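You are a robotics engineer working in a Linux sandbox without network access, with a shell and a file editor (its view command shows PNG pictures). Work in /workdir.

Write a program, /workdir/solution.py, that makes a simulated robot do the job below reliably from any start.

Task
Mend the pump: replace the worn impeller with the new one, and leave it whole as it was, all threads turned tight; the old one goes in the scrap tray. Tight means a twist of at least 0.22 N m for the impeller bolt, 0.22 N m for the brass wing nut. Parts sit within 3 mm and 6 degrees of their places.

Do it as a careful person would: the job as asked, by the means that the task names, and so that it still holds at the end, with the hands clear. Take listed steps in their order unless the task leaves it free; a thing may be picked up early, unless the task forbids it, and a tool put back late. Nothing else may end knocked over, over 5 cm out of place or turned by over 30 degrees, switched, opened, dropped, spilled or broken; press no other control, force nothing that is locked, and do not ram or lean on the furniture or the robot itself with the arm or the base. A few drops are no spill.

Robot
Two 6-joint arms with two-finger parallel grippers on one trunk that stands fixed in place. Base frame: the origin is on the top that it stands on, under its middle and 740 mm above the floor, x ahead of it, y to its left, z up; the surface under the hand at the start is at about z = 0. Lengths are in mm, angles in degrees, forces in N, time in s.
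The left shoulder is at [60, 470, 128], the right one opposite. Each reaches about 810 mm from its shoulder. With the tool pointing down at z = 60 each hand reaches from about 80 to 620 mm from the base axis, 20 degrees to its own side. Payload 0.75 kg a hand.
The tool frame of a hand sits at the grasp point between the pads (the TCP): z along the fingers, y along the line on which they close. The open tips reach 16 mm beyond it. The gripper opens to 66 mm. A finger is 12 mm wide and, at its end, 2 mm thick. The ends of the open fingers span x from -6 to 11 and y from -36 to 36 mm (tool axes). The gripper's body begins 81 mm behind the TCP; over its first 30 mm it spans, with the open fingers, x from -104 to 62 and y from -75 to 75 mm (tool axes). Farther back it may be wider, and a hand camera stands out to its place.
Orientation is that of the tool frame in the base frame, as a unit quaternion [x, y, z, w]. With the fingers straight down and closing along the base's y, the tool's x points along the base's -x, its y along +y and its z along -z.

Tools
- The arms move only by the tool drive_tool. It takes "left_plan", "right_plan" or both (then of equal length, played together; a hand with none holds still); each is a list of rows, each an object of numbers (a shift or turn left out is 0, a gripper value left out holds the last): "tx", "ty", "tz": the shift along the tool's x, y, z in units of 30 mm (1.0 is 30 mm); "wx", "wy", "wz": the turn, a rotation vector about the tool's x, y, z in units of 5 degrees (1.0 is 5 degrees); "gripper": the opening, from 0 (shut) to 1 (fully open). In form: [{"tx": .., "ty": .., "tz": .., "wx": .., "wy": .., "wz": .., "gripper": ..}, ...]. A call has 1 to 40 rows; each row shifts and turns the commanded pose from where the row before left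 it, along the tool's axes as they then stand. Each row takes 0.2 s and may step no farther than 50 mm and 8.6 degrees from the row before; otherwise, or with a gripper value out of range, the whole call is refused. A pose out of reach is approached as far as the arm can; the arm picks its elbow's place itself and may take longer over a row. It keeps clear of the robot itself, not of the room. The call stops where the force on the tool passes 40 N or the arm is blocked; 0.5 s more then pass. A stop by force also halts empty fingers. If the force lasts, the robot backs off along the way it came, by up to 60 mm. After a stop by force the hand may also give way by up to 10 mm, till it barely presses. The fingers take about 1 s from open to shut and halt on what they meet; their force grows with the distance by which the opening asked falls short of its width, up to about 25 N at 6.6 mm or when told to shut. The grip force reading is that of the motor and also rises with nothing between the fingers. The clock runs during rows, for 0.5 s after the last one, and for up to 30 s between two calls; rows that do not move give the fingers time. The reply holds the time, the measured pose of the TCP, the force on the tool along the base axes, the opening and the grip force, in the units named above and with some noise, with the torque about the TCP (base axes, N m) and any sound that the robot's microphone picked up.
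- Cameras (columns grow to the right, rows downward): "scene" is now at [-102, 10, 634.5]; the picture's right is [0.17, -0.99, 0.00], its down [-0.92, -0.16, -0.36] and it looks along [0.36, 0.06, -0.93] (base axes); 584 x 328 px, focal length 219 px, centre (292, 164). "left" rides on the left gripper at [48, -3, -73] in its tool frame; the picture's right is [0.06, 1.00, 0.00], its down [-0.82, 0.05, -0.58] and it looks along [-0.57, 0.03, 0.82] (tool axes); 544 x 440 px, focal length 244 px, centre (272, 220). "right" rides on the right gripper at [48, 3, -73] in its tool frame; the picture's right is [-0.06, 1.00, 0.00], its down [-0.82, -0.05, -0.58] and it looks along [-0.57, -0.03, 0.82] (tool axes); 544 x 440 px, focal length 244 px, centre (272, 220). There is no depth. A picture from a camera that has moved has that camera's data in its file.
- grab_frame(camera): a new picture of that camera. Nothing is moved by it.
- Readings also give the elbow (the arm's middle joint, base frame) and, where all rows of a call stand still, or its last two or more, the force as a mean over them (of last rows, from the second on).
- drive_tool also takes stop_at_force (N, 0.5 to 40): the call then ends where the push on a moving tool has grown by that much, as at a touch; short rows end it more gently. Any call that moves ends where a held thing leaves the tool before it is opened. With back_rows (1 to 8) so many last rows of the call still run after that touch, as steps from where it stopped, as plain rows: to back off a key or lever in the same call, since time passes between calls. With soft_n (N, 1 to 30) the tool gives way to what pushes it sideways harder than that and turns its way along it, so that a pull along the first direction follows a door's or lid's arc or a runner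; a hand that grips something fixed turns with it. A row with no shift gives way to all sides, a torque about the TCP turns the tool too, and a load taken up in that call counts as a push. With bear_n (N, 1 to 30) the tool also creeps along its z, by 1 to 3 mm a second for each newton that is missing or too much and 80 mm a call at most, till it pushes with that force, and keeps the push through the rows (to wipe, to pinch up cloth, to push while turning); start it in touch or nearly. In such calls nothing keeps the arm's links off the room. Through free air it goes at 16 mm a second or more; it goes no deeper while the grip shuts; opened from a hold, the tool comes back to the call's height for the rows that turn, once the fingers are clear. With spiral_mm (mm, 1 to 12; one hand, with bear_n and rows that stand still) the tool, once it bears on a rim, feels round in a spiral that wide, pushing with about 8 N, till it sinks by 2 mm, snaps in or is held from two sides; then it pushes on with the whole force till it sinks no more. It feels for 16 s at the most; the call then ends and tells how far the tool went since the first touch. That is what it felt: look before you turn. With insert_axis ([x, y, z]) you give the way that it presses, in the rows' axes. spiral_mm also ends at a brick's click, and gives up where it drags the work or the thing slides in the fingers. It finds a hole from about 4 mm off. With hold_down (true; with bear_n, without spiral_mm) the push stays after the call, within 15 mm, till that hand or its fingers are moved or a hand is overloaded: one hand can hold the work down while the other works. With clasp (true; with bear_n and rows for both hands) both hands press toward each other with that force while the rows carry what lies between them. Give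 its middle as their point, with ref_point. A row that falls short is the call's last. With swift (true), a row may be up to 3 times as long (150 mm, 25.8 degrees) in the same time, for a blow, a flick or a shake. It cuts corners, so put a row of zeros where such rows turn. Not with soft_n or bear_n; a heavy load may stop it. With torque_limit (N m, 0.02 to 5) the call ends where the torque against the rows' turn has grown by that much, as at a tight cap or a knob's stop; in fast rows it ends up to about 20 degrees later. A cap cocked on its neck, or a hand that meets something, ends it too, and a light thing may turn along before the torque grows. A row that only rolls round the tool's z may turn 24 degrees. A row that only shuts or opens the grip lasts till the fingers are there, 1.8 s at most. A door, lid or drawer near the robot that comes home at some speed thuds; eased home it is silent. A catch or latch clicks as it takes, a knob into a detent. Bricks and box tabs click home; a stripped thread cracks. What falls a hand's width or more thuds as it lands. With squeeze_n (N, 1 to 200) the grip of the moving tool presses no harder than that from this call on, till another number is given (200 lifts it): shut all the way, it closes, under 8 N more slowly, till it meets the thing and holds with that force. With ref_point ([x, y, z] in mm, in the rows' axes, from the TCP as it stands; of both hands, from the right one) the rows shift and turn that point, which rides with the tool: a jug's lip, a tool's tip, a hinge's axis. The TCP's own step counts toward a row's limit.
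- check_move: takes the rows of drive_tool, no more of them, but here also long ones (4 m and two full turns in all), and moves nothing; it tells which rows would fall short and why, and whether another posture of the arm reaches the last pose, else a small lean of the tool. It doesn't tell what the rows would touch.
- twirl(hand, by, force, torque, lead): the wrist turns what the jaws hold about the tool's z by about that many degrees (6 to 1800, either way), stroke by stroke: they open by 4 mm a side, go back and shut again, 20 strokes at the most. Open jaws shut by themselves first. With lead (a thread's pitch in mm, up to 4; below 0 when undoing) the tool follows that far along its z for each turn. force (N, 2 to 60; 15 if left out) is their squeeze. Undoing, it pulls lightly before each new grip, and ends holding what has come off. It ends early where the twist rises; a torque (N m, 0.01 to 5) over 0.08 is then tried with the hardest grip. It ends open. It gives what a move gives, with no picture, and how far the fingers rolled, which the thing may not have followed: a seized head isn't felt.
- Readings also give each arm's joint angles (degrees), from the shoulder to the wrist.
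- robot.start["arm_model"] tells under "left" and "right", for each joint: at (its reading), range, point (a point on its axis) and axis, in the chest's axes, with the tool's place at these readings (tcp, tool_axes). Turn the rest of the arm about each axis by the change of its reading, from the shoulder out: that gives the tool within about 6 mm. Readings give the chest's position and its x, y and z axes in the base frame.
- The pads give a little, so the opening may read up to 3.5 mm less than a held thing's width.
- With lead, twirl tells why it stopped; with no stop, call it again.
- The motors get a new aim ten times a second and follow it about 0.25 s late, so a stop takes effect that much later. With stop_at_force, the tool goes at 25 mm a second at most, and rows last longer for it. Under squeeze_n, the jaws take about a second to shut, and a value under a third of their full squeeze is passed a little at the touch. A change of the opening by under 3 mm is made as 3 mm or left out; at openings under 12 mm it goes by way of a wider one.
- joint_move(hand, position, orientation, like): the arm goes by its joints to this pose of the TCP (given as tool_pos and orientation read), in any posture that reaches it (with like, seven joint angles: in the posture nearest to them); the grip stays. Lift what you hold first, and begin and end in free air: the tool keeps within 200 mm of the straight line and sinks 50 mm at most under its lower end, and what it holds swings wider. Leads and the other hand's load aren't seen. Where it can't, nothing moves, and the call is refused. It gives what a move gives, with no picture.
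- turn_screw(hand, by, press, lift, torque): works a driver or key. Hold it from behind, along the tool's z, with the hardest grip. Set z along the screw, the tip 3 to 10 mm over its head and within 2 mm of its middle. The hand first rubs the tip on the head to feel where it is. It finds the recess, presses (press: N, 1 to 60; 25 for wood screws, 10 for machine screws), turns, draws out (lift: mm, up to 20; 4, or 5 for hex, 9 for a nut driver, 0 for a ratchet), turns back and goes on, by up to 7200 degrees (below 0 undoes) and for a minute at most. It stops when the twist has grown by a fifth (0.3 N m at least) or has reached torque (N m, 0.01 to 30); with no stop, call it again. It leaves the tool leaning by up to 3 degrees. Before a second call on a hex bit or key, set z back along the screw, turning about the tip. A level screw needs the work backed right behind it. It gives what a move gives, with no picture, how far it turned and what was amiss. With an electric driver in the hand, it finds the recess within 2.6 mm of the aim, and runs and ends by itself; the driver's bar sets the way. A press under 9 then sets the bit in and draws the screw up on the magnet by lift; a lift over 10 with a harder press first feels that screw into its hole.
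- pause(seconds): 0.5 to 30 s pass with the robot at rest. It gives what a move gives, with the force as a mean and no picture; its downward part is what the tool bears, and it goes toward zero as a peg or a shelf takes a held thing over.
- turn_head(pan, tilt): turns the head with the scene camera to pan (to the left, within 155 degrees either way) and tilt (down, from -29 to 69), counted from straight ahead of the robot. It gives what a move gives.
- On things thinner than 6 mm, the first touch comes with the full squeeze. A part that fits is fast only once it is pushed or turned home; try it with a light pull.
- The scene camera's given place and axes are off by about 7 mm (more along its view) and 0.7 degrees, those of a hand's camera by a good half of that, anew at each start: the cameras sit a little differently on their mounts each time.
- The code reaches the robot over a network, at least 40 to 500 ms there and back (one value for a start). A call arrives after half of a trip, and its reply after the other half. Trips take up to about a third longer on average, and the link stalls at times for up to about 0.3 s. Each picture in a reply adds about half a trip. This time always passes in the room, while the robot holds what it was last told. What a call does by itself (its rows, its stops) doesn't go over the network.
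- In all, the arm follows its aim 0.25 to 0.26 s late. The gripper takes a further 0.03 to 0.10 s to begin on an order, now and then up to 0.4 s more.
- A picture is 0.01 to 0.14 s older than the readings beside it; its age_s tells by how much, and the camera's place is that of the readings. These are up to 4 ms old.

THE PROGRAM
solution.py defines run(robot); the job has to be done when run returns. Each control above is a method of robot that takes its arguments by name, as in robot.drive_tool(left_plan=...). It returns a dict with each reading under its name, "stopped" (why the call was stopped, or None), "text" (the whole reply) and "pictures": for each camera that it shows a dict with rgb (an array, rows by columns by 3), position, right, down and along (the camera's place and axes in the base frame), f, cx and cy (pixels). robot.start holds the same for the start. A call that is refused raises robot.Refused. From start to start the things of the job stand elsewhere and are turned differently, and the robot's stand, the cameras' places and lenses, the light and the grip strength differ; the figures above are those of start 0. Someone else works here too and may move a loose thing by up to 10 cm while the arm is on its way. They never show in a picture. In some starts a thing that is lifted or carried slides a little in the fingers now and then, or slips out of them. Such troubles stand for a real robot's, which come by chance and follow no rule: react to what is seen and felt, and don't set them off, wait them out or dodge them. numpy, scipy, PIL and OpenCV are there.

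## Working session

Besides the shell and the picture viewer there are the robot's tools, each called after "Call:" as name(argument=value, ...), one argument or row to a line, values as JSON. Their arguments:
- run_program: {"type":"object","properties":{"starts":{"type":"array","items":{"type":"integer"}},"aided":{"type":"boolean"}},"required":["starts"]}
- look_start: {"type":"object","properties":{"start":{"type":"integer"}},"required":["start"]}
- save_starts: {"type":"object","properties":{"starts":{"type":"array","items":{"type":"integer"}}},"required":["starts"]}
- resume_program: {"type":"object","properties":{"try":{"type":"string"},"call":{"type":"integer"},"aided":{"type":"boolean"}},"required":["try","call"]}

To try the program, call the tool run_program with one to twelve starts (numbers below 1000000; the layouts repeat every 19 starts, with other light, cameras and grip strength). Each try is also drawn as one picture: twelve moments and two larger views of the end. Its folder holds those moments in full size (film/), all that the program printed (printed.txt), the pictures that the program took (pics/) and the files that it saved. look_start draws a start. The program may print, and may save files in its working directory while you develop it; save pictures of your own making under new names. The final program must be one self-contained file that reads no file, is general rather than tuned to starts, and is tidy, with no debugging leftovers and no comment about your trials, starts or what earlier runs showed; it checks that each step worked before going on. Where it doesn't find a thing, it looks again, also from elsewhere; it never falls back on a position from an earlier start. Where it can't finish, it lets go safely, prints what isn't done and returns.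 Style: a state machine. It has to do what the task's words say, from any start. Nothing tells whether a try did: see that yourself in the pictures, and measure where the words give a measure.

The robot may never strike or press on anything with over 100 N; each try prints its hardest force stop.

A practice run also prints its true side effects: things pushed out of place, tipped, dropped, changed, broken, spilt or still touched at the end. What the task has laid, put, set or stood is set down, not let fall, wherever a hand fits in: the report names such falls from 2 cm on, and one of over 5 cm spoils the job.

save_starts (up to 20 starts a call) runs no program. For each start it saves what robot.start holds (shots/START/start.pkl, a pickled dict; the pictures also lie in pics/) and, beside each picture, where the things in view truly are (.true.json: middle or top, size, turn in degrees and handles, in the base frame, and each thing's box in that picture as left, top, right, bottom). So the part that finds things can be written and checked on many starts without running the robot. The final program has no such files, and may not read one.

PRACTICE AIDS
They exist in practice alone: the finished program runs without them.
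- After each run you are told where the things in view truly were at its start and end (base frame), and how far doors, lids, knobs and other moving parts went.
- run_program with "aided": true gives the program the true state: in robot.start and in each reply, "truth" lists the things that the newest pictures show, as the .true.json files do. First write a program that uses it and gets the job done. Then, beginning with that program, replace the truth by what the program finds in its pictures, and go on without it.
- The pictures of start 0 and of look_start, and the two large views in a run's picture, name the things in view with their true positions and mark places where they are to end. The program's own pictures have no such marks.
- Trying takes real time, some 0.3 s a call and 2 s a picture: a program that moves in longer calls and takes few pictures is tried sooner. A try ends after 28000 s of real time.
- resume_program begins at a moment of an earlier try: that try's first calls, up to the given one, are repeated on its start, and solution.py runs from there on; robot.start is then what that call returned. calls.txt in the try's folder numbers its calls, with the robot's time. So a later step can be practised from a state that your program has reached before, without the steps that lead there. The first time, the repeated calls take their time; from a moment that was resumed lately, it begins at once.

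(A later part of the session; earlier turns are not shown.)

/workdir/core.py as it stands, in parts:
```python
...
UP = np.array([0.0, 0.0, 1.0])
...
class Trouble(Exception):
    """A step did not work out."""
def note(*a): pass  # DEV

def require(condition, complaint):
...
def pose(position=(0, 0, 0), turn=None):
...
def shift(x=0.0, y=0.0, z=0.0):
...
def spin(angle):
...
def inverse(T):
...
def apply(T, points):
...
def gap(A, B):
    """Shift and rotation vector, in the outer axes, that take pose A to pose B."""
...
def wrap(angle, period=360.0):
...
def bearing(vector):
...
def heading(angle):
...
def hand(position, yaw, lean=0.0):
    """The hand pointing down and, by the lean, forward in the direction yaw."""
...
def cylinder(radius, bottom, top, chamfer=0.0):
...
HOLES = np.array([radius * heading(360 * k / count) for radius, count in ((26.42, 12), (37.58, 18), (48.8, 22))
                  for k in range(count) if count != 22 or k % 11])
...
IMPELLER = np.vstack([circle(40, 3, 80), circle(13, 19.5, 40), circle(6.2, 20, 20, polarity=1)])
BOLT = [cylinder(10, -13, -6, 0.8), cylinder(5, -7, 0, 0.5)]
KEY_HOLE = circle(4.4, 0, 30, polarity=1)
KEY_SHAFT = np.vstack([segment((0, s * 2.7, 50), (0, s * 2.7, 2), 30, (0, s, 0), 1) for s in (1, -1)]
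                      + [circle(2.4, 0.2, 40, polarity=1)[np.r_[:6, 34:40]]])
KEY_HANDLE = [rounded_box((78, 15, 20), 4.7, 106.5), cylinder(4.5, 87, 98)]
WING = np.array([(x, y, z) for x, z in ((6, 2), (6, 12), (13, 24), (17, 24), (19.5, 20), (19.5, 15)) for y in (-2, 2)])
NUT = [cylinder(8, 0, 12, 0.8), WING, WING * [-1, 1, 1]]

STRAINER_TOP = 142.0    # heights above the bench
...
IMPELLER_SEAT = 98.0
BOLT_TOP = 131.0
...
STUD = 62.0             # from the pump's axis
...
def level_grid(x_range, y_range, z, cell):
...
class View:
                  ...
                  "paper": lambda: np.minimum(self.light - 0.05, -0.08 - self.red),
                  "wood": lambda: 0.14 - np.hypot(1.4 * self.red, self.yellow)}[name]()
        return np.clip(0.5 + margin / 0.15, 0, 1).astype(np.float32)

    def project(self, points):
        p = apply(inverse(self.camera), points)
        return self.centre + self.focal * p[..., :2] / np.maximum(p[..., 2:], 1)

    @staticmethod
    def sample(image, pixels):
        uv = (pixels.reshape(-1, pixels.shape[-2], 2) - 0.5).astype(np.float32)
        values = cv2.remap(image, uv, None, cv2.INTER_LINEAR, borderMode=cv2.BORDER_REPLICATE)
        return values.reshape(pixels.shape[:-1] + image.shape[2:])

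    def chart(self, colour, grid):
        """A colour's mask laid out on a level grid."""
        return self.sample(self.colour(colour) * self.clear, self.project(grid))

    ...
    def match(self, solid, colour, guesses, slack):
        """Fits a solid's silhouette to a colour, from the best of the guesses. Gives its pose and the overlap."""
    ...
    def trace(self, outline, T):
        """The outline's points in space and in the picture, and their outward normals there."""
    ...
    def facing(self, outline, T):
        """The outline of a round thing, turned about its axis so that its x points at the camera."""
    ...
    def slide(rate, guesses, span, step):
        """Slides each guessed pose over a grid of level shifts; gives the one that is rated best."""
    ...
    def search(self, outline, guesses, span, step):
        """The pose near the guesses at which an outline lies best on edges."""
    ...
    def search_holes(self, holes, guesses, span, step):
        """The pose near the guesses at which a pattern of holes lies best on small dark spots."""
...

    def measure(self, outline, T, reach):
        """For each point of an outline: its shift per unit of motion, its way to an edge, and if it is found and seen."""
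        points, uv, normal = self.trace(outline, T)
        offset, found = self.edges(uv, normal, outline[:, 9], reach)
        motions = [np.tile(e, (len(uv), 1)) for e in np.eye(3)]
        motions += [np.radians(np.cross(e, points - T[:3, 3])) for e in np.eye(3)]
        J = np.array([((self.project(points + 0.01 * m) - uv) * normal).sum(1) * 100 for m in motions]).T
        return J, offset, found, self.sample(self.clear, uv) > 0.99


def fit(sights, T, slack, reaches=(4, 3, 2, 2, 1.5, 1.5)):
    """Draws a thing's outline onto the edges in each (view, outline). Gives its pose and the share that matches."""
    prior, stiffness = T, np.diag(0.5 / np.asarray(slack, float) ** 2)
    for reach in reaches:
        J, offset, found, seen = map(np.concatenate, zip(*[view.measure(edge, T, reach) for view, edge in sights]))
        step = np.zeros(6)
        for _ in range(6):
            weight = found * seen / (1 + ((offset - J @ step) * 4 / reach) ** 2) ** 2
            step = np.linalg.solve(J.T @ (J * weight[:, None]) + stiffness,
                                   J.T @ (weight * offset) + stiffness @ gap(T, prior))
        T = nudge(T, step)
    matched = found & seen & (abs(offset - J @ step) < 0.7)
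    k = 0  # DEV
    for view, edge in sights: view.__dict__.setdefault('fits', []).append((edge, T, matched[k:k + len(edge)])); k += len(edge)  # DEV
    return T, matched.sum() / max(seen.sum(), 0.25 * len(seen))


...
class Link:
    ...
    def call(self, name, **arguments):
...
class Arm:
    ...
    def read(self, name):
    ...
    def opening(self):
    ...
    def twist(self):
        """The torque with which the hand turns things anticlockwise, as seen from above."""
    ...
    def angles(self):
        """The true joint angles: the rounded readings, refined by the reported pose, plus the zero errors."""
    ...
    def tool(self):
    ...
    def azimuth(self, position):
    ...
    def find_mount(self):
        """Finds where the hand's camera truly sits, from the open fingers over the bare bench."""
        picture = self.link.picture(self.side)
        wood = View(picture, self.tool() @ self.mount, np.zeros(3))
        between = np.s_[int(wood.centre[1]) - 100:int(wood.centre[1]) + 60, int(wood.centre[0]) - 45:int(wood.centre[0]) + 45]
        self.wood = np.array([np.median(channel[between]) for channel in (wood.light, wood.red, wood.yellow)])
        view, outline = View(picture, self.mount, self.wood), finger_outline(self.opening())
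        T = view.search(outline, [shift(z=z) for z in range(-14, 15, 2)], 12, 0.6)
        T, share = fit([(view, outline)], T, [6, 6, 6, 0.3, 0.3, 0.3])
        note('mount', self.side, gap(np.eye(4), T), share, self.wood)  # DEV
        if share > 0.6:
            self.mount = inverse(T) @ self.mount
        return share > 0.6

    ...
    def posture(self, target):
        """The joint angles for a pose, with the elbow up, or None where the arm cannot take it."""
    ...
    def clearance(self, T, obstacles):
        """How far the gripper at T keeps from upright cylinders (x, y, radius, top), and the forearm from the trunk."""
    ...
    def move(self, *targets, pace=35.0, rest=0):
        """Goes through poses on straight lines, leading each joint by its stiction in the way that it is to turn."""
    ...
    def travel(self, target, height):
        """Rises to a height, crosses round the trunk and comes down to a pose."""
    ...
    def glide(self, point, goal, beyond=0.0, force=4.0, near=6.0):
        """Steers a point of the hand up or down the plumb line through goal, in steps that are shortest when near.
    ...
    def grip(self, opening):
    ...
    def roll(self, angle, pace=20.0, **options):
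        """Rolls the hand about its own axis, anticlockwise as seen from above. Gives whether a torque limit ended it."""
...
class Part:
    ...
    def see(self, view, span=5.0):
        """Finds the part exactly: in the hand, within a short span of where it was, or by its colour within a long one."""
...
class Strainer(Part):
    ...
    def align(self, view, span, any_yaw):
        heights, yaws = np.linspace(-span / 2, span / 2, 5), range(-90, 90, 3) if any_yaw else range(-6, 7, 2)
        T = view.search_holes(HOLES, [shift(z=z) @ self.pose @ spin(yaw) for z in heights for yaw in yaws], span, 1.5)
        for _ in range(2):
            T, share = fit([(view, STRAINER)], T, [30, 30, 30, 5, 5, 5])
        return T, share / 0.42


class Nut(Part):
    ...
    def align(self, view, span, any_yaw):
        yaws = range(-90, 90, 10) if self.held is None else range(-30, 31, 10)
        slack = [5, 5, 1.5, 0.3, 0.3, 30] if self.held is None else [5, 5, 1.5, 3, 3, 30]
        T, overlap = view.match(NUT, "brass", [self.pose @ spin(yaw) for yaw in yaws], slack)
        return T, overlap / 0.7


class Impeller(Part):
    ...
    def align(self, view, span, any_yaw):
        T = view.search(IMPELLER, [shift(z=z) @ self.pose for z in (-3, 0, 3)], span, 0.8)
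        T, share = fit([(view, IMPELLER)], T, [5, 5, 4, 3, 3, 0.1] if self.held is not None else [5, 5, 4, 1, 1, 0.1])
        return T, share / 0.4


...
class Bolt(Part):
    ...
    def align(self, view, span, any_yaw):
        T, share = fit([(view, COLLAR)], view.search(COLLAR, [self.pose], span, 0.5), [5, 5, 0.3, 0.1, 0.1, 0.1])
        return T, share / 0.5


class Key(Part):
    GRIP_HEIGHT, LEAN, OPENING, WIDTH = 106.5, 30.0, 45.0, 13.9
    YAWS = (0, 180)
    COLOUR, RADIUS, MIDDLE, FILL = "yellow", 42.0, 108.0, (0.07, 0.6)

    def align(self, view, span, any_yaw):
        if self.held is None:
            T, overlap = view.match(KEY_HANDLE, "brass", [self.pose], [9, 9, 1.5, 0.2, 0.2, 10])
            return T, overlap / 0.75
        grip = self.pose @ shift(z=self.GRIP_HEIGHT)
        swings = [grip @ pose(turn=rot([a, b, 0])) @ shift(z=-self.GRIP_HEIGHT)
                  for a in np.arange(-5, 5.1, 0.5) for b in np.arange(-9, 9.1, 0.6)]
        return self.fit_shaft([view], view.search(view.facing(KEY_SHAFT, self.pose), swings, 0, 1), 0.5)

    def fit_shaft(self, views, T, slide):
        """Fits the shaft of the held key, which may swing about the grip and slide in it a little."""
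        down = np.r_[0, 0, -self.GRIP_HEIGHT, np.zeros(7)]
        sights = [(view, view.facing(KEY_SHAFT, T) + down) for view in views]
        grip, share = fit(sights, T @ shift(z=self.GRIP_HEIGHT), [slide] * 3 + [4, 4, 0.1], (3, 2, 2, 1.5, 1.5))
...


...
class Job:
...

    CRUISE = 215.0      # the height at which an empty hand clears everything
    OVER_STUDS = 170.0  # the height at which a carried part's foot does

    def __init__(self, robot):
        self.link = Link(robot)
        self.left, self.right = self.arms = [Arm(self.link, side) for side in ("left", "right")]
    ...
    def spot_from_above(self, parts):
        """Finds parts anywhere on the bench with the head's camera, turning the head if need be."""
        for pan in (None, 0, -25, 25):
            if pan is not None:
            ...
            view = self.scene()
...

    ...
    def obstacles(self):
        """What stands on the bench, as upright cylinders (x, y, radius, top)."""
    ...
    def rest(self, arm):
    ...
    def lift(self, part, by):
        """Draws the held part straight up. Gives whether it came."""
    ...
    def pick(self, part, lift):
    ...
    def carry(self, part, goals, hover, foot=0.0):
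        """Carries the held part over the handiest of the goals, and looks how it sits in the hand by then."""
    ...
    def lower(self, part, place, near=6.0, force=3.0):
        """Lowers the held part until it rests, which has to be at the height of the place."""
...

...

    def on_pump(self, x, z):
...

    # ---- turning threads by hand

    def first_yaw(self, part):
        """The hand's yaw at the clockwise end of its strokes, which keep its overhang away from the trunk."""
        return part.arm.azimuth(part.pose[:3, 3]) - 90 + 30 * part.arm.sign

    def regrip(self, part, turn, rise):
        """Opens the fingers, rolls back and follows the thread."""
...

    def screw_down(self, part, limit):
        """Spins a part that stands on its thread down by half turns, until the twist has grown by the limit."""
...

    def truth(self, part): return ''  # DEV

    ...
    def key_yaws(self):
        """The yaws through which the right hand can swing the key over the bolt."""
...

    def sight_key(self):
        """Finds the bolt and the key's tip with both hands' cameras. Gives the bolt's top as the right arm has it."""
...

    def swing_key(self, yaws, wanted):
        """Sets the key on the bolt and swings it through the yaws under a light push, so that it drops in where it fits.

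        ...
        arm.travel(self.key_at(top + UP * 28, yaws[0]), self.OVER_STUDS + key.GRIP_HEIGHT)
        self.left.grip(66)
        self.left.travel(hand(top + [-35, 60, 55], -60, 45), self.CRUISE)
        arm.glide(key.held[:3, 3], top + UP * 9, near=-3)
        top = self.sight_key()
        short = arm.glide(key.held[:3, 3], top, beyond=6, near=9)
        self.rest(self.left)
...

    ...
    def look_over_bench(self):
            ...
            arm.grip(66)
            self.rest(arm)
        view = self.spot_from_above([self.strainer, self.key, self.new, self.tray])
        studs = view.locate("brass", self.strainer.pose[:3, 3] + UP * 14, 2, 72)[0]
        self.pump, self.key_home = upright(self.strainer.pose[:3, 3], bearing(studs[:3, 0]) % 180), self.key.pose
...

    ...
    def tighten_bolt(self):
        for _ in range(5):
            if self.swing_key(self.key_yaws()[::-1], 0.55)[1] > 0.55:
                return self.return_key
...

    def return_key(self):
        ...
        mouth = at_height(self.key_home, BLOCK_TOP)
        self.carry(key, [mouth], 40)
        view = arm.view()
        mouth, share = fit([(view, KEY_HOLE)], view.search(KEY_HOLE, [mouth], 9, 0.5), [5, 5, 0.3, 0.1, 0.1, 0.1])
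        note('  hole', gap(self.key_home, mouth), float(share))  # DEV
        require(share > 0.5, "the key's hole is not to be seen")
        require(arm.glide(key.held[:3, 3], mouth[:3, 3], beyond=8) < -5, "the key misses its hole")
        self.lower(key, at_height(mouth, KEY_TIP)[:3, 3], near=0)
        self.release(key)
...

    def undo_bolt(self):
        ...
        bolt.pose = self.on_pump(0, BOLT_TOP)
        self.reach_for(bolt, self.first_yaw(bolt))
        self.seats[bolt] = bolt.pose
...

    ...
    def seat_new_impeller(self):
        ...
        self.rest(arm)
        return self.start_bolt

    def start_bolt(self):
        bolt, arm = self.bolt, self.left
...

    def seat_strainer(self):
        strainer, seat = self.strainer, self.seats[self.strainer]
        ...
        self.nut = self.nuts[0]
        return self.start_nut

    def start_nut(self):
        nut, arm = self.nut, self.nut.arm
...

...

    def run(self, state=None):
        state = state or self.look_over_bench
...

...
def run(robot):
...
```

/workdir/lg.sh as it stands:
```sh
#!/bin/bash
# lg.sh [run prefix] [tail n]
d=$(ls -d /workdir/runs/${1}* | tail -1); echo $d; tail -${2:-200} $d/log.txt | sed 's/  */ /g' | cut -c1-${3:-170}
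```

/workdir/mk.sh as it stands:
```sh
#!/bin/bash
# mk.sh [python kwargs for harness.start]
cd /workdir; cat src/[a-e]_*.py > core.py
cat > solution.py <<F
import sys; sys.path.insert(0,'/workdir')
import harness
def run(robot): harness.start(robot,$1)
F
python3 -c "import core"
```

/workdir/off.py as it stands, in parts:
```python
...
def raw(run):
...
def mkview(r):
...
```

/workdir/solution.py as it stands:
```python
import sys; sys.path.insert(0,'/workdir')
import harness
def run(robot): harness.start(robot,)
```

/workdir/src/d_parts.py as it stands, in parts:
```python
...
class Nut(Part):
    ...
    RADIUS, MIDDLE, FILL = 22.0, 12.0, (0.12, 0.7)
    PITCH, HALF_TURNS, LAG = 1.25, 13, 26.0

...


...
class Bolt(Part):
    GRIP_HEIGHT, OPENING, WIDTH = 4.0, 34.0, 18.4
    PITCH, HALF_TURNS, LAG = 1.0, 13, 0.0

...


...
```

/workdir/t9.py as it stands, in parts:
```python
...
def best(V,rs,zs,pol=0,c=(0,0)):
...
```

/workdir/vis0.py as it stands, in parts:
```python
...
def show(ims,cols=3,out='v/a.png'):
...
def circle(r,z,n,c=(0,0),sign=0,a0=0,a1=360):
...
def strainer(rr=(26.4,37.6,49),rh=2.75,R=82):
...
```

View /workdir/v/a.png

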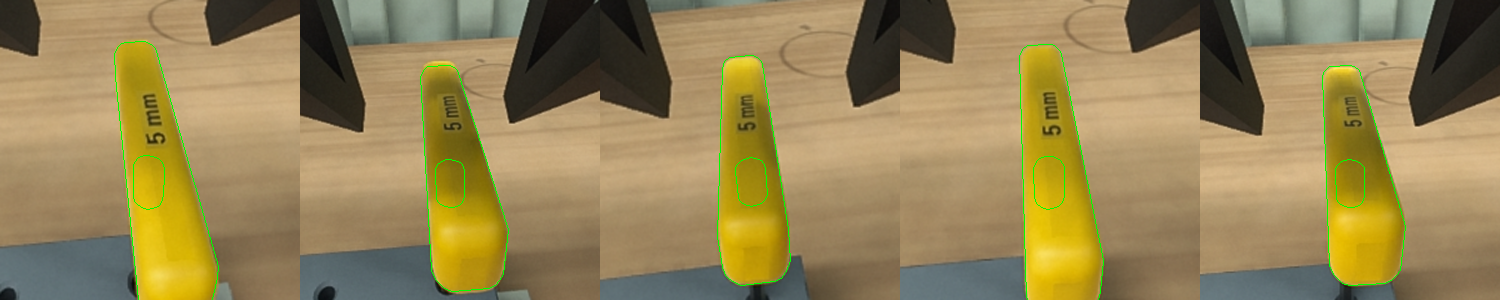

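```bash
cd /workdir && export OMP_NUM_THREADS=1 && python3 - <<'E'
def sub(f,a,b):
    s=open(f).read(); assert s.count(a)==1,(f,a,s.count(a)); open(f,'w').write(s.replace(a,b))
def between(f,a,b,new):
    s=open(f).read(); i=s.index(a); j=s.index(b,i); open(f,'w').write(s[:i]+new+s[j:])
A,B,C,D,E=['src/'+n for n in ('a_geometry.py','b_view.py','c_arm.py','d_parts.py','e_job.py')]
sub(A,"BOLT = [cylinder(10, -13, -6, 0.8), cylinder(5, -7, 0, 0.5)]","BOLT = [cylinder(10.15, -12, -6.3, 0.8), cylinder(4.8, -7, 0, 0.3)]")
sub(A,"((6, 2), (6, 12), (13, 24), (17, 24), (19.5, 20), (19.5, 15))","((6, 1), (6, 8), (13.6, 21), (16, 21), (19.5, 20), (19.5, 15))")
sub(A,"cylinder(8, 0, 12, 0.8)","cylinder(8, 0.5, 10.2, 0.8)")
between(B,"    @staticmethod\n    def slide(","    def measure(",'''    def edge_rating(self, outline):
        """A function that tells how well an outline lies on edges, for a pose and many shifts of it."""
        smooth = cv2.GaussianBlur(self.log, (0, 0), 1.0)
        slopes = [cv2.Sobel(smooth, cv2.CV_32F, *d) / 8 * self.clear[..., None] for d in ((1, 0), (0, 1))]

        def rate(T, shifts):
            points, _, normal = self.trace(outline, T)
            uv = self.project(points + shifts)
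            rise = sum(self.sample(slope, uv) * normal[:, k:k + 1] for k, slope in enumerate(slopes))
            rise = np.where(outline[:, 9] != 0, rise.mean(2) * outline[:, 9], np.sqrt((rise ** 2).mean(2)))
            return np.clip(rise, -0.1, 0.1).mean(1)

        return rate

    def hole_rating(self, holes):
        """A function that tells how well a pattern of holes lies on small dark spots."""
        dark = cv2.morphologyEx(self.light, cv2.MORPH_BLACKHAT, np.ones((15, 15)))
        dark = cv2.GaussianBlur(np.minimum(dark, 0.6) * self.clear, (0, 0), 1.5)
        return lambda T, shifts: self.sample(dark, self.project(apply(T, holes) + shifts)).mean(1)

''')
sub(B,"def fit(sights",'''def search(ratings, guesses, span, step):
    """Slides each guessed pose over a grid of level shifts; gives the one that is rated best."""
    grid = level_grid((-span, span + 0.01), (-span, span + 0.01), 0, step).reshape(-1, 1, 3)
    scores = np.array([sum(rate(T, grid) for rate in ratings) for T in guesses])
    guess, cell = np.unravel_index(scores.argmax(), scores.shape)
    return pose(grid[cell, 0]) @ guesses[guess]


def fit(sights''')
sub(C,"T = view.search(outline, [shift","T = search([view.edge_rating(outline)], [shift")
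sub(D,"""        T = view.search_holes(HOLES, [shift(z=z) @ self.pose @ spin(yaw) for z in heights for yaw in yaws], span, 1.5)
""","""        guesses = [shift(z=z) @ self.pose @ spin(yaw) for z in heights for yaw in yaws]
        T = search([view.hole_rating(HOLES)], guesses, span, 1.5)
""")
sub(D,"T = view.search(IMPELLER, [","T = search([view.edge_rating(IMPELLER)], [")
sub(D,"[5, 5, 1.5, 0.3, 0.3, 30] if self.held is None else [5, 5, 1.5, 3, 3, 30]","[5, 5, 0.4, 0.1, 0.1, 30] if self.held is None else [5, 5, 0.8, 2, 2, 30]")
between(D,"        T, share = fit([(view, COLLAR)]","\n\nclass Key",'''        steps = np.arange(-span, span + 0.1, 3)
        guesses = [shift(x, y) @ self.pose for x in steps for y in steps]
        T, overlap = view.match(BOLT, "steel", guesses, [5, 5, 0.4, 0.1, 0.1, 0.1])
        return T, overlap / 0.72
''')
sub(D,"[9, 9, 1.5, 0.2, 0.2, 10]","[9, 9, 0.5, 0.1, 0.1, 10]")
sub(D,"        return self.fit_shaft([view], view.search(view.facing(KEY_SHAFT, self.pose), swings, 0, 1), 0.5)",
"        return self.fit_shaft([view], search([view.edge_rating(view.facing(KEY_SHAFT, self.pose))], swings, 0, 1), 0.5)")
between(E,"    def screw_down(","    def truth(",'''    def screw_down(self, part, stroke):
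        """Spins a part that stands on its thread down by half turns, until a stroke tells that it is home."""
        arm = part.arm
        for strokes in range(part.HALF_TURNS + 8):
            if strokes:
                self.regrip(part, 180, -part.PITCH / 2 * (strokes <= part.HALF_TURNS))
            home = stroke(part, strokes)
            note('  screw', strokes, arm.twist(), arm.opening(), arm.tool()[:3, 3] - part.pose[:3, 3], arm.read('contact_force'), self.truth(part))  # DEV
            if home:
                break
        arm.grip(part.OPENING)
        arm.move(shift(z=45) @ arm.tool(), pace=15)
        require(home, f"the {part.name} does not run down")

    @staticmethod
    def bolt_stroke(bolt, count):
        """Half a turn of the bolt, whose round collar slides in the fingers once it is home."""
        bolt.arm.roll(-180)
        return count >= bolt.HALF_TURNS + 1

    def nut_stroke(self, nut, count):
        """Half a turn of a nut, which goes on in small steps wherever the twist rises. Gives whether it is tight."""
        arm, end = nut.arm, self.first_yaw(nut)
        for _ in range(4):
            left = wrap(bearing(-arm.tool()[:3, 0]) - end - 90) + 90
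            if left < 5 or not arm.roll(-left, 20 if count < nut.HALF_TURNS - 3 else 8, torque_limit=0.15):
                break
            for step in range(15):
                arm.roll(-3)
                note('  tight', arm.twist(), arm.opening(), arm.angles()[5], self.truth(nut))  # DEV
                if -arm.twist() > self.NUT_TWIST:
                    arm.roll(12)
                    return True
                if step > 3 and -arm.twist() < 0.15:
                    break
        return False

''')
sub(E,"    OVER_STUDS = 170.0  # the height at which a carried part's foot does\n","""    OVER_STUDS = 170.0  # the height at which a carried part's foot does
    NUT_TWIST = 0.5     # readings at which the threads are surely tight, with the wrist's friction in them
    BOLT_TWIST = 0.55
""")
between(E,"    def sight_key(","    def swing_key(",'''    def sight_key(self, top):
        """Looks at the bolt and the key's tip from two sides. Gives the bolt's top as the right arm has it."""
        left, key, views = self.left, self.key, []
        looks = [hand(top - 70 * heading(yaw) + UP * 55, yaw, 45) for yaw in left.azimuth(top) + np.arange(-35, 36, 5)]
        looks = [T for T in looks if left.posture(T) is not None and left.clearance(T, self.obstacles()) > 5]
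        require(len(looks) > 5, "there is no room to look at the key")
        left.grip(66)
        for look in (looks[0], looks[-1]):
            left.travel(look, 0 if views else self.CRUISE)
            view, self.bolt.pose = left.view(), pose(top)
            view.camera = pose(top - self.bolt.see(view, 6)[:3, 3]) @ view.camera
            views.append(view)
        felt = self.right.tool() @ key.held
        ratings = [view.edge_rating(view.facing(KEY_SHAFT, felt)) for view in views]
        seen, share = key.fit_shaft(views, search(ratings, [shift(z=z) @ felt for z in np.arange(-5, 5.1, 0.5)], 7, 0.5), 3)
        note('  sight', seen[:3, 3] - top, 'd', gap(felt, seen), float(share), [round(bearing(-T[:3, 0])) for T in (looks[0], looks[-1])])  # DEV
        require(share > 1, "the key's tip is not to be seen")
        felt = pose(apply(felt, UP * key.GRIP_HEIGHT), seen[:3, :3]) @ shift(z=-key.GRIP_HEIGHT)
        key.held = inverse(self.right.tool()) @ felt
        return top + felt[:3, 3] - seen[:3, 3]

''')
sub(E,"""        self.left.grip(66)
        self.left.travel(hand(top + [-35, 60, 55], -60, 45), self.CRUISE)
        arm.glide(key.held[:3, 3], top + UP * 9, near=-3)
        top = self.sight_key()
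""","""        arm.glide(key.held[:3, 3], top + UP * 10, near=-3)
        top = self.sight_key(top)
""")
sub(E,"self.swing_key(self.key_yaws()[::-1], 0.55)[1] > 0.55","self.swing_key(self.key_yaws()[::-1], self.BOLT_TWIST)[1] > self.BOLT_TWIST")
between(E,"        self.carry(key, [mouth], 40)","        note('  hole'",'''        self.carry(key, [mouth @ shift(-22)], 30)
        view = arm.view()
        mouth = search([view.edge_rating(KEY_HOLE)], [mouth], 12, 0.5)
        mouth, share = fit([(view, KEY_HOLE)], mouth, [5, 5, 0.3, 0.1, 0.1, 0.1])
''')
sub(E,"""        require(arm.glide(key.held[:3, 3], mouth[:3, 3], beyond=8) < -5""","""        self.carry(key, [mouth], 24)
        require(arm.glide(key.held[:3, 3], mouth[:3, 3], beyond=8) < -5""")
between(E,"    def start_bolt(","    def seat_strainer(",'''    def refit_bolt(self):
        bolt, arm = self.bolt, self.left
        self.new.pose = self.on_pump(0, IMPELLER_SEAT)
        arm.travel(hand(self.on_pump(0, BOLT_TOP + 50)[:3, 3], self.first_yaw(self.new, arm) + 180), self.CRUISE)
        view = arm.view()
        seat = self.new.see(view, 6)[:3, 3] + UP * (BOLT_TOP - IMPELLER_SEAT + bolt.PITCH * bolt.HALF_TURNS / 2)
        bolt.see(view)
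        self.lower(bolt, seat, near=9)
        bolt.pose, bolt.held = pose(seat), None
        self.screw_down(bolt, self.bolt_stroke)
        self.rest(arm)
        self.closing = True
        return self.take_key

    def start_bolt(self): return self.refit_bolt()  # DEV

''')
sub(E,"return self.start_bolt\n","return self.refit_bolt\n")
sub(E,"""    def first_yaw(self, part):
        \"\"\"The hand's yaw at the clockwise end of its strokes, which keep its overhang away from the trunk.\"\"\"
        return part.arm.azimuth(part.pose[:3, 3]) - 90 + 30 * part.arm.sign
""","""    def first_yaw(self, part):
        \"\"\"The hand's yaw at the clockwise end of its strokes, which keep its overhang away from the trunk.\"\"\"
        return part.arm.azimuth(self.thread(part)[:3, 3]) - 90 + 30 * part.arm.sign
""")
sub(E,"self.first_yaw(self.new, arm)","self.first_yaw(bolt)")
sub(E,"    # ---- turning threads by hand\n",'''    # ---- turning threads by hand

    def thread(self, part):
        """Where the bolt or a nut sits when it is screwed home."""
        return self.on_pump(0, BOLT_TOP) if part is self.bolt else self.on_pump(part.arm.sign * STUD, STRAINER_TOP)
''')
between(E,"    def start_nut(","    def run(self",'''    def refit_nut(self):
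        nut, arm = self.nut, self.nut.arm
        self.pick(nut, 16)
        arm.travel(hand(self.thread(nut)[:3, 3] + UP * 55, self.first_yaw(nut) + 180), self.CRUISE)
        view = arm.view()
        self.strainer.pose = self.pump
        seat = apply(self.strainer.see(view), [arm.sign * STUD, 0, nut.PITCH * nut.HALF_TURNS / 2])
        nut.see(view)
        self.lower(nut, seat, near=8)
        nut.pose, nut.held = pose(seat), None
        self.screw_down(nut, self.nut_stroke)
        self.rest(arm)
        if nut is self.nuts[0]:
            self.nut = self.nuts[1]
            return self.refit_nut
        return None

''')
sub(E,"return self.start_nut","return self.refit_nut")
sub(E,"""            self.rest(arm)
        view = self.spot_from_above([self.strainer""","""            self.rest(arm)
        self.link.call("turn_head", pan=0, tilt=66)
        view = self.spot_from_above([self.strainer""")
sub(E,"for pan in (None, 0, -25, 25):","for pan in (None, -25, 25, 0):")
E
./mk.sh "resume='045_start14/cp0691_start_bolt.pkl',truth=True,until='seat_strainer'"; grep -n "\.search\|COLLAR" core.py
```

```text
(no output)
```

Call:
resume_program(
  try="045_start14",
  call=691,
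  aided=true,
)

```text
start 14: the program ran to its end; ended at 1087 s after 107 calls; force stops 1, the hardest at 48 N; side effects: pump bolt is still touched; picture: runs/047_start14/film.png
truly, at the start (base frame, mm): new impeller middle [122.0, -127.0, 10.0], turned -100.0 degrees; pump strainer middle [190.0, 50.0, 134.0], turned -90.0 degrees; brass wing nut middle [190.0, 112.0, 154.0], turned -90.0 degrees; brass wing nut middle [190.0, -12.0, 154.0], turned -90.0 degrees; worn impeller middle [190.0, 50.0, 108.0], turned -90.0 degrees; scrap tray top [63.0, -282.0, 4.0], turned 75.0 degrees; yellow hex key middle [259.0, -186.0, 62.0], turned 0.0 degrees; leaflet middle [446.0, 203.0, 133.0], turned -88.0 degrees; scrap tray middle [63.0, -282.0, 15.0], turned -105.0 degrees
truly, at the end (base frame, mm): new impeller middle [190.0, 50.0, 108.0], turned -84.0 degrees; pump strainer middle [219.0, 270.0, 26.0], turned -90.0 degrees; impeller bolt middle [190.0, 50.0, 120.0], turned -48.0 degrees; brass wing nut middle [58.0, 234.0, 12.0], turned 62.0 degrees; brass wing nut middle [250.0, -342.0, 12.0], turned 15.0 degrees; worn impeller middle [72.0, -277.0, 14.0], turned -64.0 degrees; scrap tray top [63.0, -281.0, 4.0], turned 75.0 degrees; yellow hex key middle [262.0, -186.0, 62.0], turned -1.0 degrees; leaflet middle [446.0, 203.0, 133.0], turned -88.0 degrees; scrap tray middle [63.0, -281.0, 15.0], turned -105.0 degrees
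start_bolt: stopped in row 7 (left hand): the force on the tool passed its limit at 48 N (the readings are from after the stop); the commanded pose is now the measured one
```

```bash
cd /workdir && ./lg.sh 047 60 130; tail -5 runs/047*/calls.txt | cut -c1-300
```

```text
/workdir/runs/047_start14
== start_bolt call 691 t 940.8
 see new impeller [193.42 50.21 100.25] 90 0.5 d [ 0.72 -0.2 2.25] 1.9
 see impeller bolt [189.86 46.23 176.94] 47 0.4 d [-0.57 -0.23 0.91] 1.3
 glide 27 5.3 15.3 [[-0.1, 0.4, -0.1, -0.1, -0.0], [0.0, -0.2, 0.1, 0.1, 0.1], [0.5, 0.0, -1.2, -1.2, -1.2]]
 screw 0 -0.02 18.4 [0.83 0.82 1.3 ] [1.2 2.4 7.5] [([190.0, 50.0, 125.0], 128.0, 0)]
 glide 10 4.45 3.9 [[-0.8, -0.3, 0.2, 0.2, 0.4], [-0.0, 0.1, 0.0, 0.4, 0.3], [-4.2, -3.1, -1.6, -0.9, -0.5]]
 screw 1 -0.01 18.5 [0.92 0.59 3.85] [-1.1 4. 3.2] [([190.0, 50.0, 125.0], -52.0, 0)]
 screw 2 -0.05 18.5 [1.03 0.71 3.76] [ 1.6 -2.3 8.2] [([190.0, 50.0, 124.0], 129.0, 0)]
 screw 3 -0.0 18.5 [0.8 0.32 3.54] [0.5 0.4 4.6] [([190.0, 50.0, 124.0], -51.0, 0)]
 screw 4 -0.04 18.5 [0.93 0.63 3.93] [-2. 4.6 -0.3] [([190.0, 50.0, 123.0], 128.0, 0)]
 screw 5 -0.03 18.5 [1.12 0.79 4.13] [-0.2 3.2 2.3] [([190.0, 50.0, 123.0], -51.0, 0)]
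 screw 6 -0.06 18.5 [0.81 0.32 4.44] [ 0.8 -1.3 3. ] [([190.0, 50.0, 122.0], 129.0, 0)]
 glide 3 None 3.9 [[1.2, 2.0, 1.8], [0.1, 0.1, 0.2], [1.1, 0.8, 0.3]]
 screw 7 -0.02 18.5 [1.59 1.01 2.93] [0.2 4.8 2.6] [([190.0, 50.0, 122.0], -52.0, 0)]
 screw 8 -0.01 18.5 [0.92 0.49 3.25] [ 0. -0.5 4. ] [([190.0, 50.0, 121.0], 128.0, 0)]
 screw 9 0.01 18.5 [0.73 0.3 3.13] [ 0.8 -2. 3.5] [([190.0, 50.0, 121.0], -52.0, 0)]
 screw 10 -0.03 18.5 [0.81 0.49 3.55] [-1.3 5.5 0.6] [([190.0, 50.0, 120.0], 129.0, 0)]
 screw 11 -0.27 18.4 [0.81 0.48 4.15] [-0.3 0.8 0.1] [([190.0, 50.0, 120.0], -46.0, 0)]
 screw 12 -0.26 18.5 [0.82 0.37 4.86] [-0.4 1.7 2.5] [([190.0, 50.0, 120.0], -47.0, 0)]
 glide 3 4.0 4.0 [[0.5, 0.7, 1.0], [0.7, 0.7, 0.6], [1.3, 0.8, 0.1]]
 STOP stopped in row 7 (left hand): the force on the tool passed its limit at 48 N (the readings are from after the stop); the com
end call 798 t 1086.8
794 1081.6 s drive_tool
795 1082.5 s drive_tool
796 1083.4 s drive_tool
797 1084.9 s drive_tool
798 1086.8 s drive_tool
```

```bash
cd /workdir && export OMP_NUM_THREADS=1 && cat > ed.py <<'E'
def sub(f,a,b):
    s=open(f).read(); assert s.count(a)==1,(f,a,s.count(a)); open(f,'w').write(s.replace(a,b))
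def between(f,a,b,new):
    s=open(f).read(); i=s.index(a); j=s.index(b,i); open(f,'w').write(s[:i]+new+s[j:])
A,B,C,D,E=['src/'+n for n in ('a_geometry.py','b_view.py','c_arm.py','d_parts.py','e_job.py')]
E
python3 - <<'E'
from ed import *
between(E,"    def screw_down(","    def truth(",'''    def stroke(self, part, pace):
        """Half a turn clockwise, in small steps wherever the twist rises. Gives whether the part got tight."""
        arm, end, wary = part.arm, self.first_yaw(part), 0
        for _ in range(70):
            left = wrap(bearing(-arm.tool()[:3, 0]) - end - 90) + 90
            if left < 4:
                break
            if wary > 0 or -arm.twist() > 0.13:
                arm.roll(-3)
                wary -= 1
                note('  tight', arm.twist(), arm.opening(), left, self.truth(part))  # DEV
            else:
                wary = 5 * arm.roll(-left, pace, torque_limit=0.12)
            if -arm.twist() > part.TWIST:
                return True
        return False

    def screw_down(self, part):
        """Spins a part that stands on its thread down until it is tight, and lets go. Gives whether it got tight."""
        arm = part.arm
        for strokes in range(part.HALF_TURNS + 6):
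            if strokes:
                self.regrip(part, 180, -part.PITCH / 2 * (strokes <= part.HALF_TURNS))
            tight = self.stroke(part, 20 if strokes < part.HALF_TURNS - 3 else 8)
            note('  screw', strokes, arm.twist(), arm.opening(), arm.tool()[:3, 3] - part.pose[:3, 3], arm.read('contact_force'), self.truth(part))  # DEV
            if tight:
                arm.roll(4)
                break
        arm.grip(part.OPENING)
        arm.move(shift(z=45) @ arm.tool(), pace=15)
        return tight

''')
sub(E,"self.screw_down(bolt, self.bolt_stroke)","self.screw_down(bolt)")
sub(E,"self.screw_down(nut, self.nut_stroke)",'require(self.screw_down(nut), f"the {nut.name} does not get tight")')
sub(E,"""    NUT_TWIST = 0.5     # readings at which the threads are surely tight, with the wrist's friction in them
    BOLT_TWIST = 0.55
""","""    KEY_TWIST = 0.55    # the reading, with the wrist's friction in it, at which the bolt is surely tight
""")
s=open(E).read().replace("BOLT_TWIST","KEY_TWIST"); open(E,'w').write(s)
sub(D,"PITCH, HALF_TURNS, LAG = 1.25, 13, 26.0","PITCH, HALF_TURNS, LAG, TWIST = 1.25, 13, 26.0, 0.48")
sub(D,"PITCH, HALF_TURNS, LAG = 1.0, 13, 0.0","PITCH, HALF_TURNS, LAG, TWIST = 1.0, 13, 0.0, 0.16")
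E
./mk.sh "resume='045_start14/cp0691_start_bolt.pkl',truth=True"
```

```text
(no output)
```

Call:
resume_program(
  try="045_start14",
  call=691,
  aided=true,
)

```text
start 14: the program ran to its end; ended at 1204 s after 193 calls; force stops 0; side effects: pump key is still touched; picture: runs/048_start14/film.png
truly, at the start (base frame, mm): new impeller middle [122.0, -127.0, 10.0], turned -100.0 degrees; pump strainer middle [190.0, 50.0, 134.0], turned -90.0 degrees; brass wing nut middle [190.0, 112.0, 154.0], turned -90.0 degrees; brass wing nut middle [190.0, -12.0, 154.0], turned -90.0 degrees; worn impeller middle [190.0, 50.0, 108.0], turned -90.0 degrees; scrap tray top [63.0, -282.0, 4.0], turned 75.0 degrees; yellow hex key middle [259.0, -186.0, 62.0], turned 0.0 degrees; leaflet middle [446.0, 203.0, 133.0], turned -88.0 degrees; scrap tray middle [63.0, -282.0, 15.0], turned -105.0 degrees
truly, at the end (base frame, mm): new impeller middle [190.0, 50.0, 108.0], turned -84.0 degrees; pump strainer middle [219.0, 270.0, 26.0], turned -90.0 degrees; impeller bolt middle [190.0, 50.0, 120.0], turned -57.0 degrees; brass wing nut middle [58.0, 234.0, 12.0], turned 62.0 degrees; brass wing nut middle [250.0, -342.0, 12.0], turned 15.0 degrees; worn impeller middle [72.0, -277.0, 14.0], turned -64.0 degrees; scrap tray top [63.0, -281.0, 4.0], turned 75.0 degrees; yellow hex key middle [243.0, -187.0, 127.0], turned -1.0 degrees; scrap tray middle [63.0, -281.0, 15.0], turned -105.0 degrees; leaflet middle [446.0, 203.0, 133.0], turned -88.0 degrees
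return_key: the key's hole is not to be seen
```

```bash
cd /workdir && ./lg.sh 048 48 130 | grep -v "^ screw [0-9] "; ls runs/048*/v; python3 zoom.py $(ls runs/048*/v/*.jpg | tail -4 | sed 's/.*\/0*\([0-9]*\).jpg/048:\1:90/')
```

```text
/workdir/runs/048_start14
== start_bolt call 691 t 940.8
 see new impeller [193.53 50.17 99.79] 90 0.4 d [ 0.82 -0.24 1.79] 1.88
 see impeller bolt [189.79 45.88 175.73] 47 0.5 d [-0.55 -0.26 0.92] 1.29
 glide 27 5.4 17.2 [[-0.1, 0.0, -0.0, -0.0, -0.0], [0.5, 0.5, -0.1, -0.1, -0.1], [0.4, 0.0, -0.7, -0.7, -0.7]]
 glide 10 4.95 4.8 [[-1.6, -0.9, -0.3, -0.3, 0.3], [0.2, 0.3, 0.2, 0.1, -0.1], [-5.0, -2.8, -1.1, -1.0, 0.7]]
 glide 3 4.7 4.7 [[1.0, 0.9, 1.2], [-0.7, -0.9, -0.8], [1.3, 1.2, 0.6]]
 screw 10 -0.08 18.5 [0.91 0.73 3.8 ] [0.1 0.1 1.8] [([190.0, 50.0, 120.0], 129.0, 0)]
 STOP stopped in row 23 (left hand): the torque grew by the amount asked; the commanded pose is now the measured one
 tight -0.26 18.5 4.81 [([190.0, 50.0, 120.0], -46.0, 0)]
 screw 11 -0.26 18.5 [1.03 0.83 4.01] [-2.8 10.3 -1.1] [([190.0, 50.0, 120.0], -46.0, 0)]
== take_key call 793 t 1092.8
 best -0.57 -1
 see hex key [ 266.67 -184.67 3.77] -1 1.5 d [-1.19 0.05 0.44] 1.29
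 see hex key [ 267.74 -184.68 4.46] -1 1.5 d [ 1.07 -0. 0.69] 1.27
 glide 13 6.05 6.9 [[-0.1, -0.3, 0.6, 0.8, -0.0], [0.4, 0.4, 0.8, 0.9, 0.9], [3.5, 3.3, 1.6, 1.3, -0.2]]
 glide 22 8.5 10.1 [[-1.0, 0.4, 0.1, 0.4, 0.1], [0.9, 0.8, 0.6, 0.1, -0.5], [-9.8, -6.4, -3.7, -0.9, 1.8]]
 see hex key [ 261.63 -184.47 96.68] -1 4.4 d [-6.11 0.14 0.27] 2.16
== tighten_bolt call 834 t 1131.2
 glide 7 8.05 8.0 [[-0.3, 0.3, -0.3, -0.2, -0.1], [-0.0, -0.2, -0.2, -0.1, -0.2], [10.1, 8.4, 1.9, 0.8, -1.6]]
 see impeller bolt [192.73 49.1 131. ] 0 0.0 d [ 0.03 -1.31 0. ] 1.24
 see impeller bolt [195.56 49.29 131.1 ] 0 0.0 d [ 2.86 -1.11 0.1 ] 1.3
 sight [-0.56 1.04 9.46] d [-0.65 2.17 -0.09 -0.32 -1.04 0. ] 1.22 [-107, -37]
 glide 20 7.65 11.7 [[0.4, 0.3, 0.7, 0.6, 0.5], [0.9, 1.0, 1.0, 1.1, 1.0], [-2.5, -2.5, -2.2, -2.3, -2.5]]
 swing 127 [-0.62 0.71 -2.48] 0.29 [([190.0, 50.0, 120.0], -47.0, 0)]
 swing 123 [-0.78 0.91 -2.45] 0.38 [([190.0, 50.0, 120.0], -50.0, 0)]
 swing 119 [-1.05 0.86 -2.67] 0.46 [([190.0, 50.0, 120.0], -54.0, 0)]
 swing 115 [-1.44 1.06 -2.72] 0.57 [([190.0, 50.0, 120.0], -57.0, 0)]
 glide 7 9.0 9.6 [[0.2, -0.3, 0.1, 0.6, 0.1], [-4.2, -2.6, -1.4, -0.3, 0.2], [-11.3, -8.5, -5.3, -1.4, 1.2]]
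== return_key call 881 t 1195.6
 best 18.82 -3
 see hex key [ 255.06 -185.5 70.28] -2 6.2 d [12.13 0.52 0.59] 1.08
 hole [-7.25 -1.07 35.54 -0. -0. -0. ] 0.4
end call 884 t 1203.6
0693.jpg
0796.jpg
0798.jpg
0834.jpg
0844.jpg
0846.jpg
0883.jpg
0884.jpg
raw0691.pkl
raw0793.pkl
raw0834.pkl
raw0881.pkl
raw0884.pkl
```

View /workdir/v/a.png

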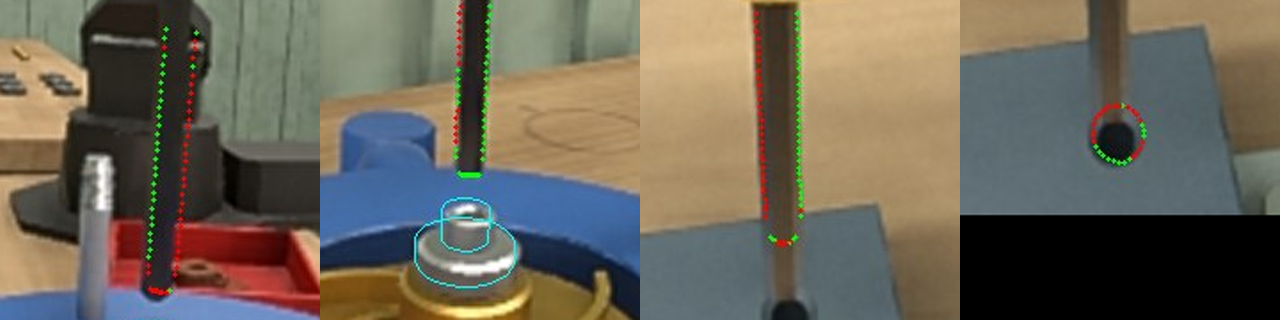

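```bash
cd /workdir && export OMP_NUM_THREADS=1 && cat > t68.py <<'E'
from off import *
from vis0 import show
ims=[]
for run,n in (('044',341),('044',411),('048',834),('048',884),('044',305),('044',456)):
    v=mkview(raw(run)[n]); c=np.array([261,-185.,40])
    g=level_grid((c[0]-20,c[0]+20),(c[1]-20,c[1]+20),40,40/300)
    im=cv2.remap(v.rgb,(v.project(g)-.5).astype(np.float32),None,cv2.INTER_CUBIC).copy()
    for r,z in ((3.1,-1.2),):
        H=circle(r,z,24,polarity=1); T=search([v.edge_rating(H)],[pose(c)],12,.5); T,sh=fit([(v,H)],T,[5,5,.3,.1,.1,.1]); print(run,n,T[:3,3],round(float(sh),2))
        for rr in (r,): cv2.circle(im,(int((T[1,3]-c[1]+20)*7.5),int((T[0,3]-c[0]+20)*7.5)),int(rr*7.5),(0,255,0),1)
    ims.append(im[::-1,::-1])
show(ims,6)
E
python3 t68.py
```

```text
044 341 [ 262.74 -185.81   40.  ] 0.5
044 411 [ 260.17 -185.65   40.01] 1.0
048 834 [ 249. -197.   40.] 0.0
048 884 [ 259.85 -185.24   40.01] 0.96
044 305 [ 260.89 -180.     40.  ] 0.33
044 456 [ 258.75 -185.03   40.  ] 0.79
```

View /workdir/v/a.png

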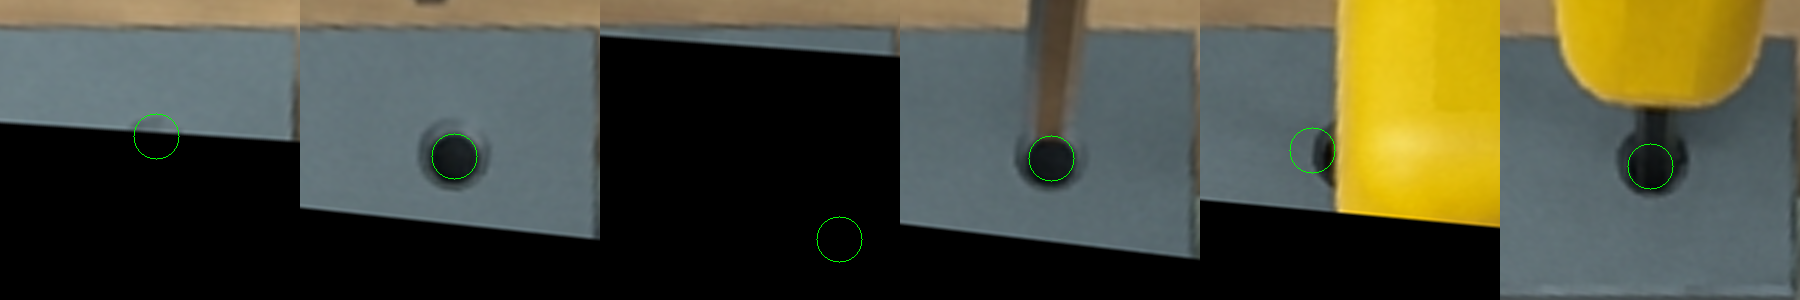

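```bash
cd /workdir && export OMP_NUM_THREADS=1 && python3 - <<'E'
from ed import *
sub(A,"KEY_HOLE = circle(4.4, 0, 30, polarity=1)","KEY_HOLE = circle(3.1, -1.2, 24, polarity=1)")
between(E,"    def sight_key(","    def swing_key(",'''    def sight_key(self, top):
        """Looks at the bolt and the key's tip from three sides. Gives the bolt's top as the right arm has it."""
        left, right, key, views = self.left, self.right, self.key, []
        looks = [hand(top - 80 * heading(yaw) + UP * 78, yaw, 45) for yaw in left.azimuth(top) + np.arange(-35, 36, 5)]
        looks = [T for T in looks if left.posture(T) is not None and left.clearance(T, self.obstacles()) > 5]
        require(len(looks) > 5, "there is no room to look at the key")
        left.grip(66)
        for look in (looks[0], looks[len(looks) // 2], looks[-1]):
            left.travel(look, 0 if views else self.CRUISE)
            view, self.bolt.pose = left.view(), pose(top)
            view.camera = inverse(right.tool()) @ pose(top - self.bolt.see(view, 6)[:3, 3]) @ view.camera
            views.append(view)
        for view in views:
            view.camera = right.tool() @ view.camera
        felt = right.tool() @ key.held
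        ratings = [view.edge_rating(view.facing(KEY_SHAFT, felt)) for view in views]
        seen, share = key.fit_shaft(views, search(ratings, [shift(z=z) @ felt for z in np.arange(-5, 5.1, 0.5)], 7, 0.5), 3)
        note('  sight', seen[:3, 3] - top, 'd', gap(felt, seen), float(share), [round(bearing(-T[:3, 0])) for T in (looks[0], looks[-1])])  # DEV
        require(share > 1, "the key's tip is not to be seen")
        felt = pose(apply(felt, UP * key.GRIP_HEIGHT), seen[:3, :3]) @ shift(z=-key.GRIP_HEIGHT)
        key.held = inverse(right.tool()) @ felt
        return top + felt[:3, 3] - seen[:3, 3]

''')
between(E,"        self.carry(key, [mouth @ shift(-22)], 30)","        self.lower(key, at_height",'''        self.carry(key, [mouth], 55)
        arm.move(mouth @ shift(-18, 8, 32) @ inverse(key.held), rest=2)
        view = arm.view()
        mouth = search([view.edge_rating(KEY_HOLE)], [mouth], 12, 0.5)
        mouth, share = fit([(view, KEY_HOLE)], mouth, [5, 5, 0.3, 0.1, 0.1, 0.1])
        note('  hole', gap(self.key_home, mouth), float(share))  # DEV
        require(share > 0.6, "the key's hole is not to be seen")
        arm.move(mouth @ shift(z=24) @ inverse(key.held))
        for miss in (0, 3.5, -3.5, 7, -7):
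            if arm.glide(key.held[:3, 3], apply(mouth, [miss, 0, 0]), beyond=9) < -5:
                key.held = key.held @ shift(-miss)
                break
            self.lift(key, 14)
        else:
            raise Trouble("the key misses its hole")
''')
E
./mk.sh "resume='048_start14/cp0834_tighten_bolt.pkl',truth=True"
```

```text
(no output)
```

Call:
resume_program(
  try="048_start14",
  call=834,
  aided=true,
)

```text
start 14: the program ran to its end; ended at 1756 s after 479 calls; force stops 0; side effects: none; picture: runs/049_start14/film.png
truly, at the start (base frame, mm): new impeller middle [122.0, -127.0, 10.0], turned -100.0 degrees; pump strainer middle [190.0, 50.0, 134.0], turned -90.0 degrees; brass wing nut middle [190.0, 112.0, 154.0], turned -90.0 degrees; brass wing nut middle [190.0, -12.0, 154.0], turned -90.0 degrees; worn impeller middle [190.0, 50.0, 108.0], turned -90.0 degrees; scrap tray top [63.0, -282.0, 4.0], turned 75.0 degrees; yellow hex key middle [259.0, -186.0, 62.0], turned 0.0 degrees; leaflet middle [446.0, 203.0, 133.0], turned -88.0 degrees; scrap tray middle [63.0, -282.0, 15.0], turned -105.0 degrees
truly, at the end (base frame, mm): new impeller middle [190.0, 50.0, 108.0], turned -84.0 degrees; pump strainer middle [191.0, 50.0, 134.0], turned -90.0 degrees; brass wing nut middle [190.0, 112.0, 154.0], turned -116.0 degrees; brass wing nut middle [190.0, -12.0, 154.0], turned 121.0 degrees; worn impeller middle [72.0, -277.0, 14.0], turned -64.0 degrees; scrap tray top [63.0, -281.0, 4.0], turned 75.0 degrees; yellow hex key middle [258.0, -188.0, 62.0], turned 0.0 degrees; scrap tray middle [63.0, -281.0, 15.0], turned -105.0 degrees; leaflet middle [446.0, 203.0, 133.0], turned -88.0 degrees
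```

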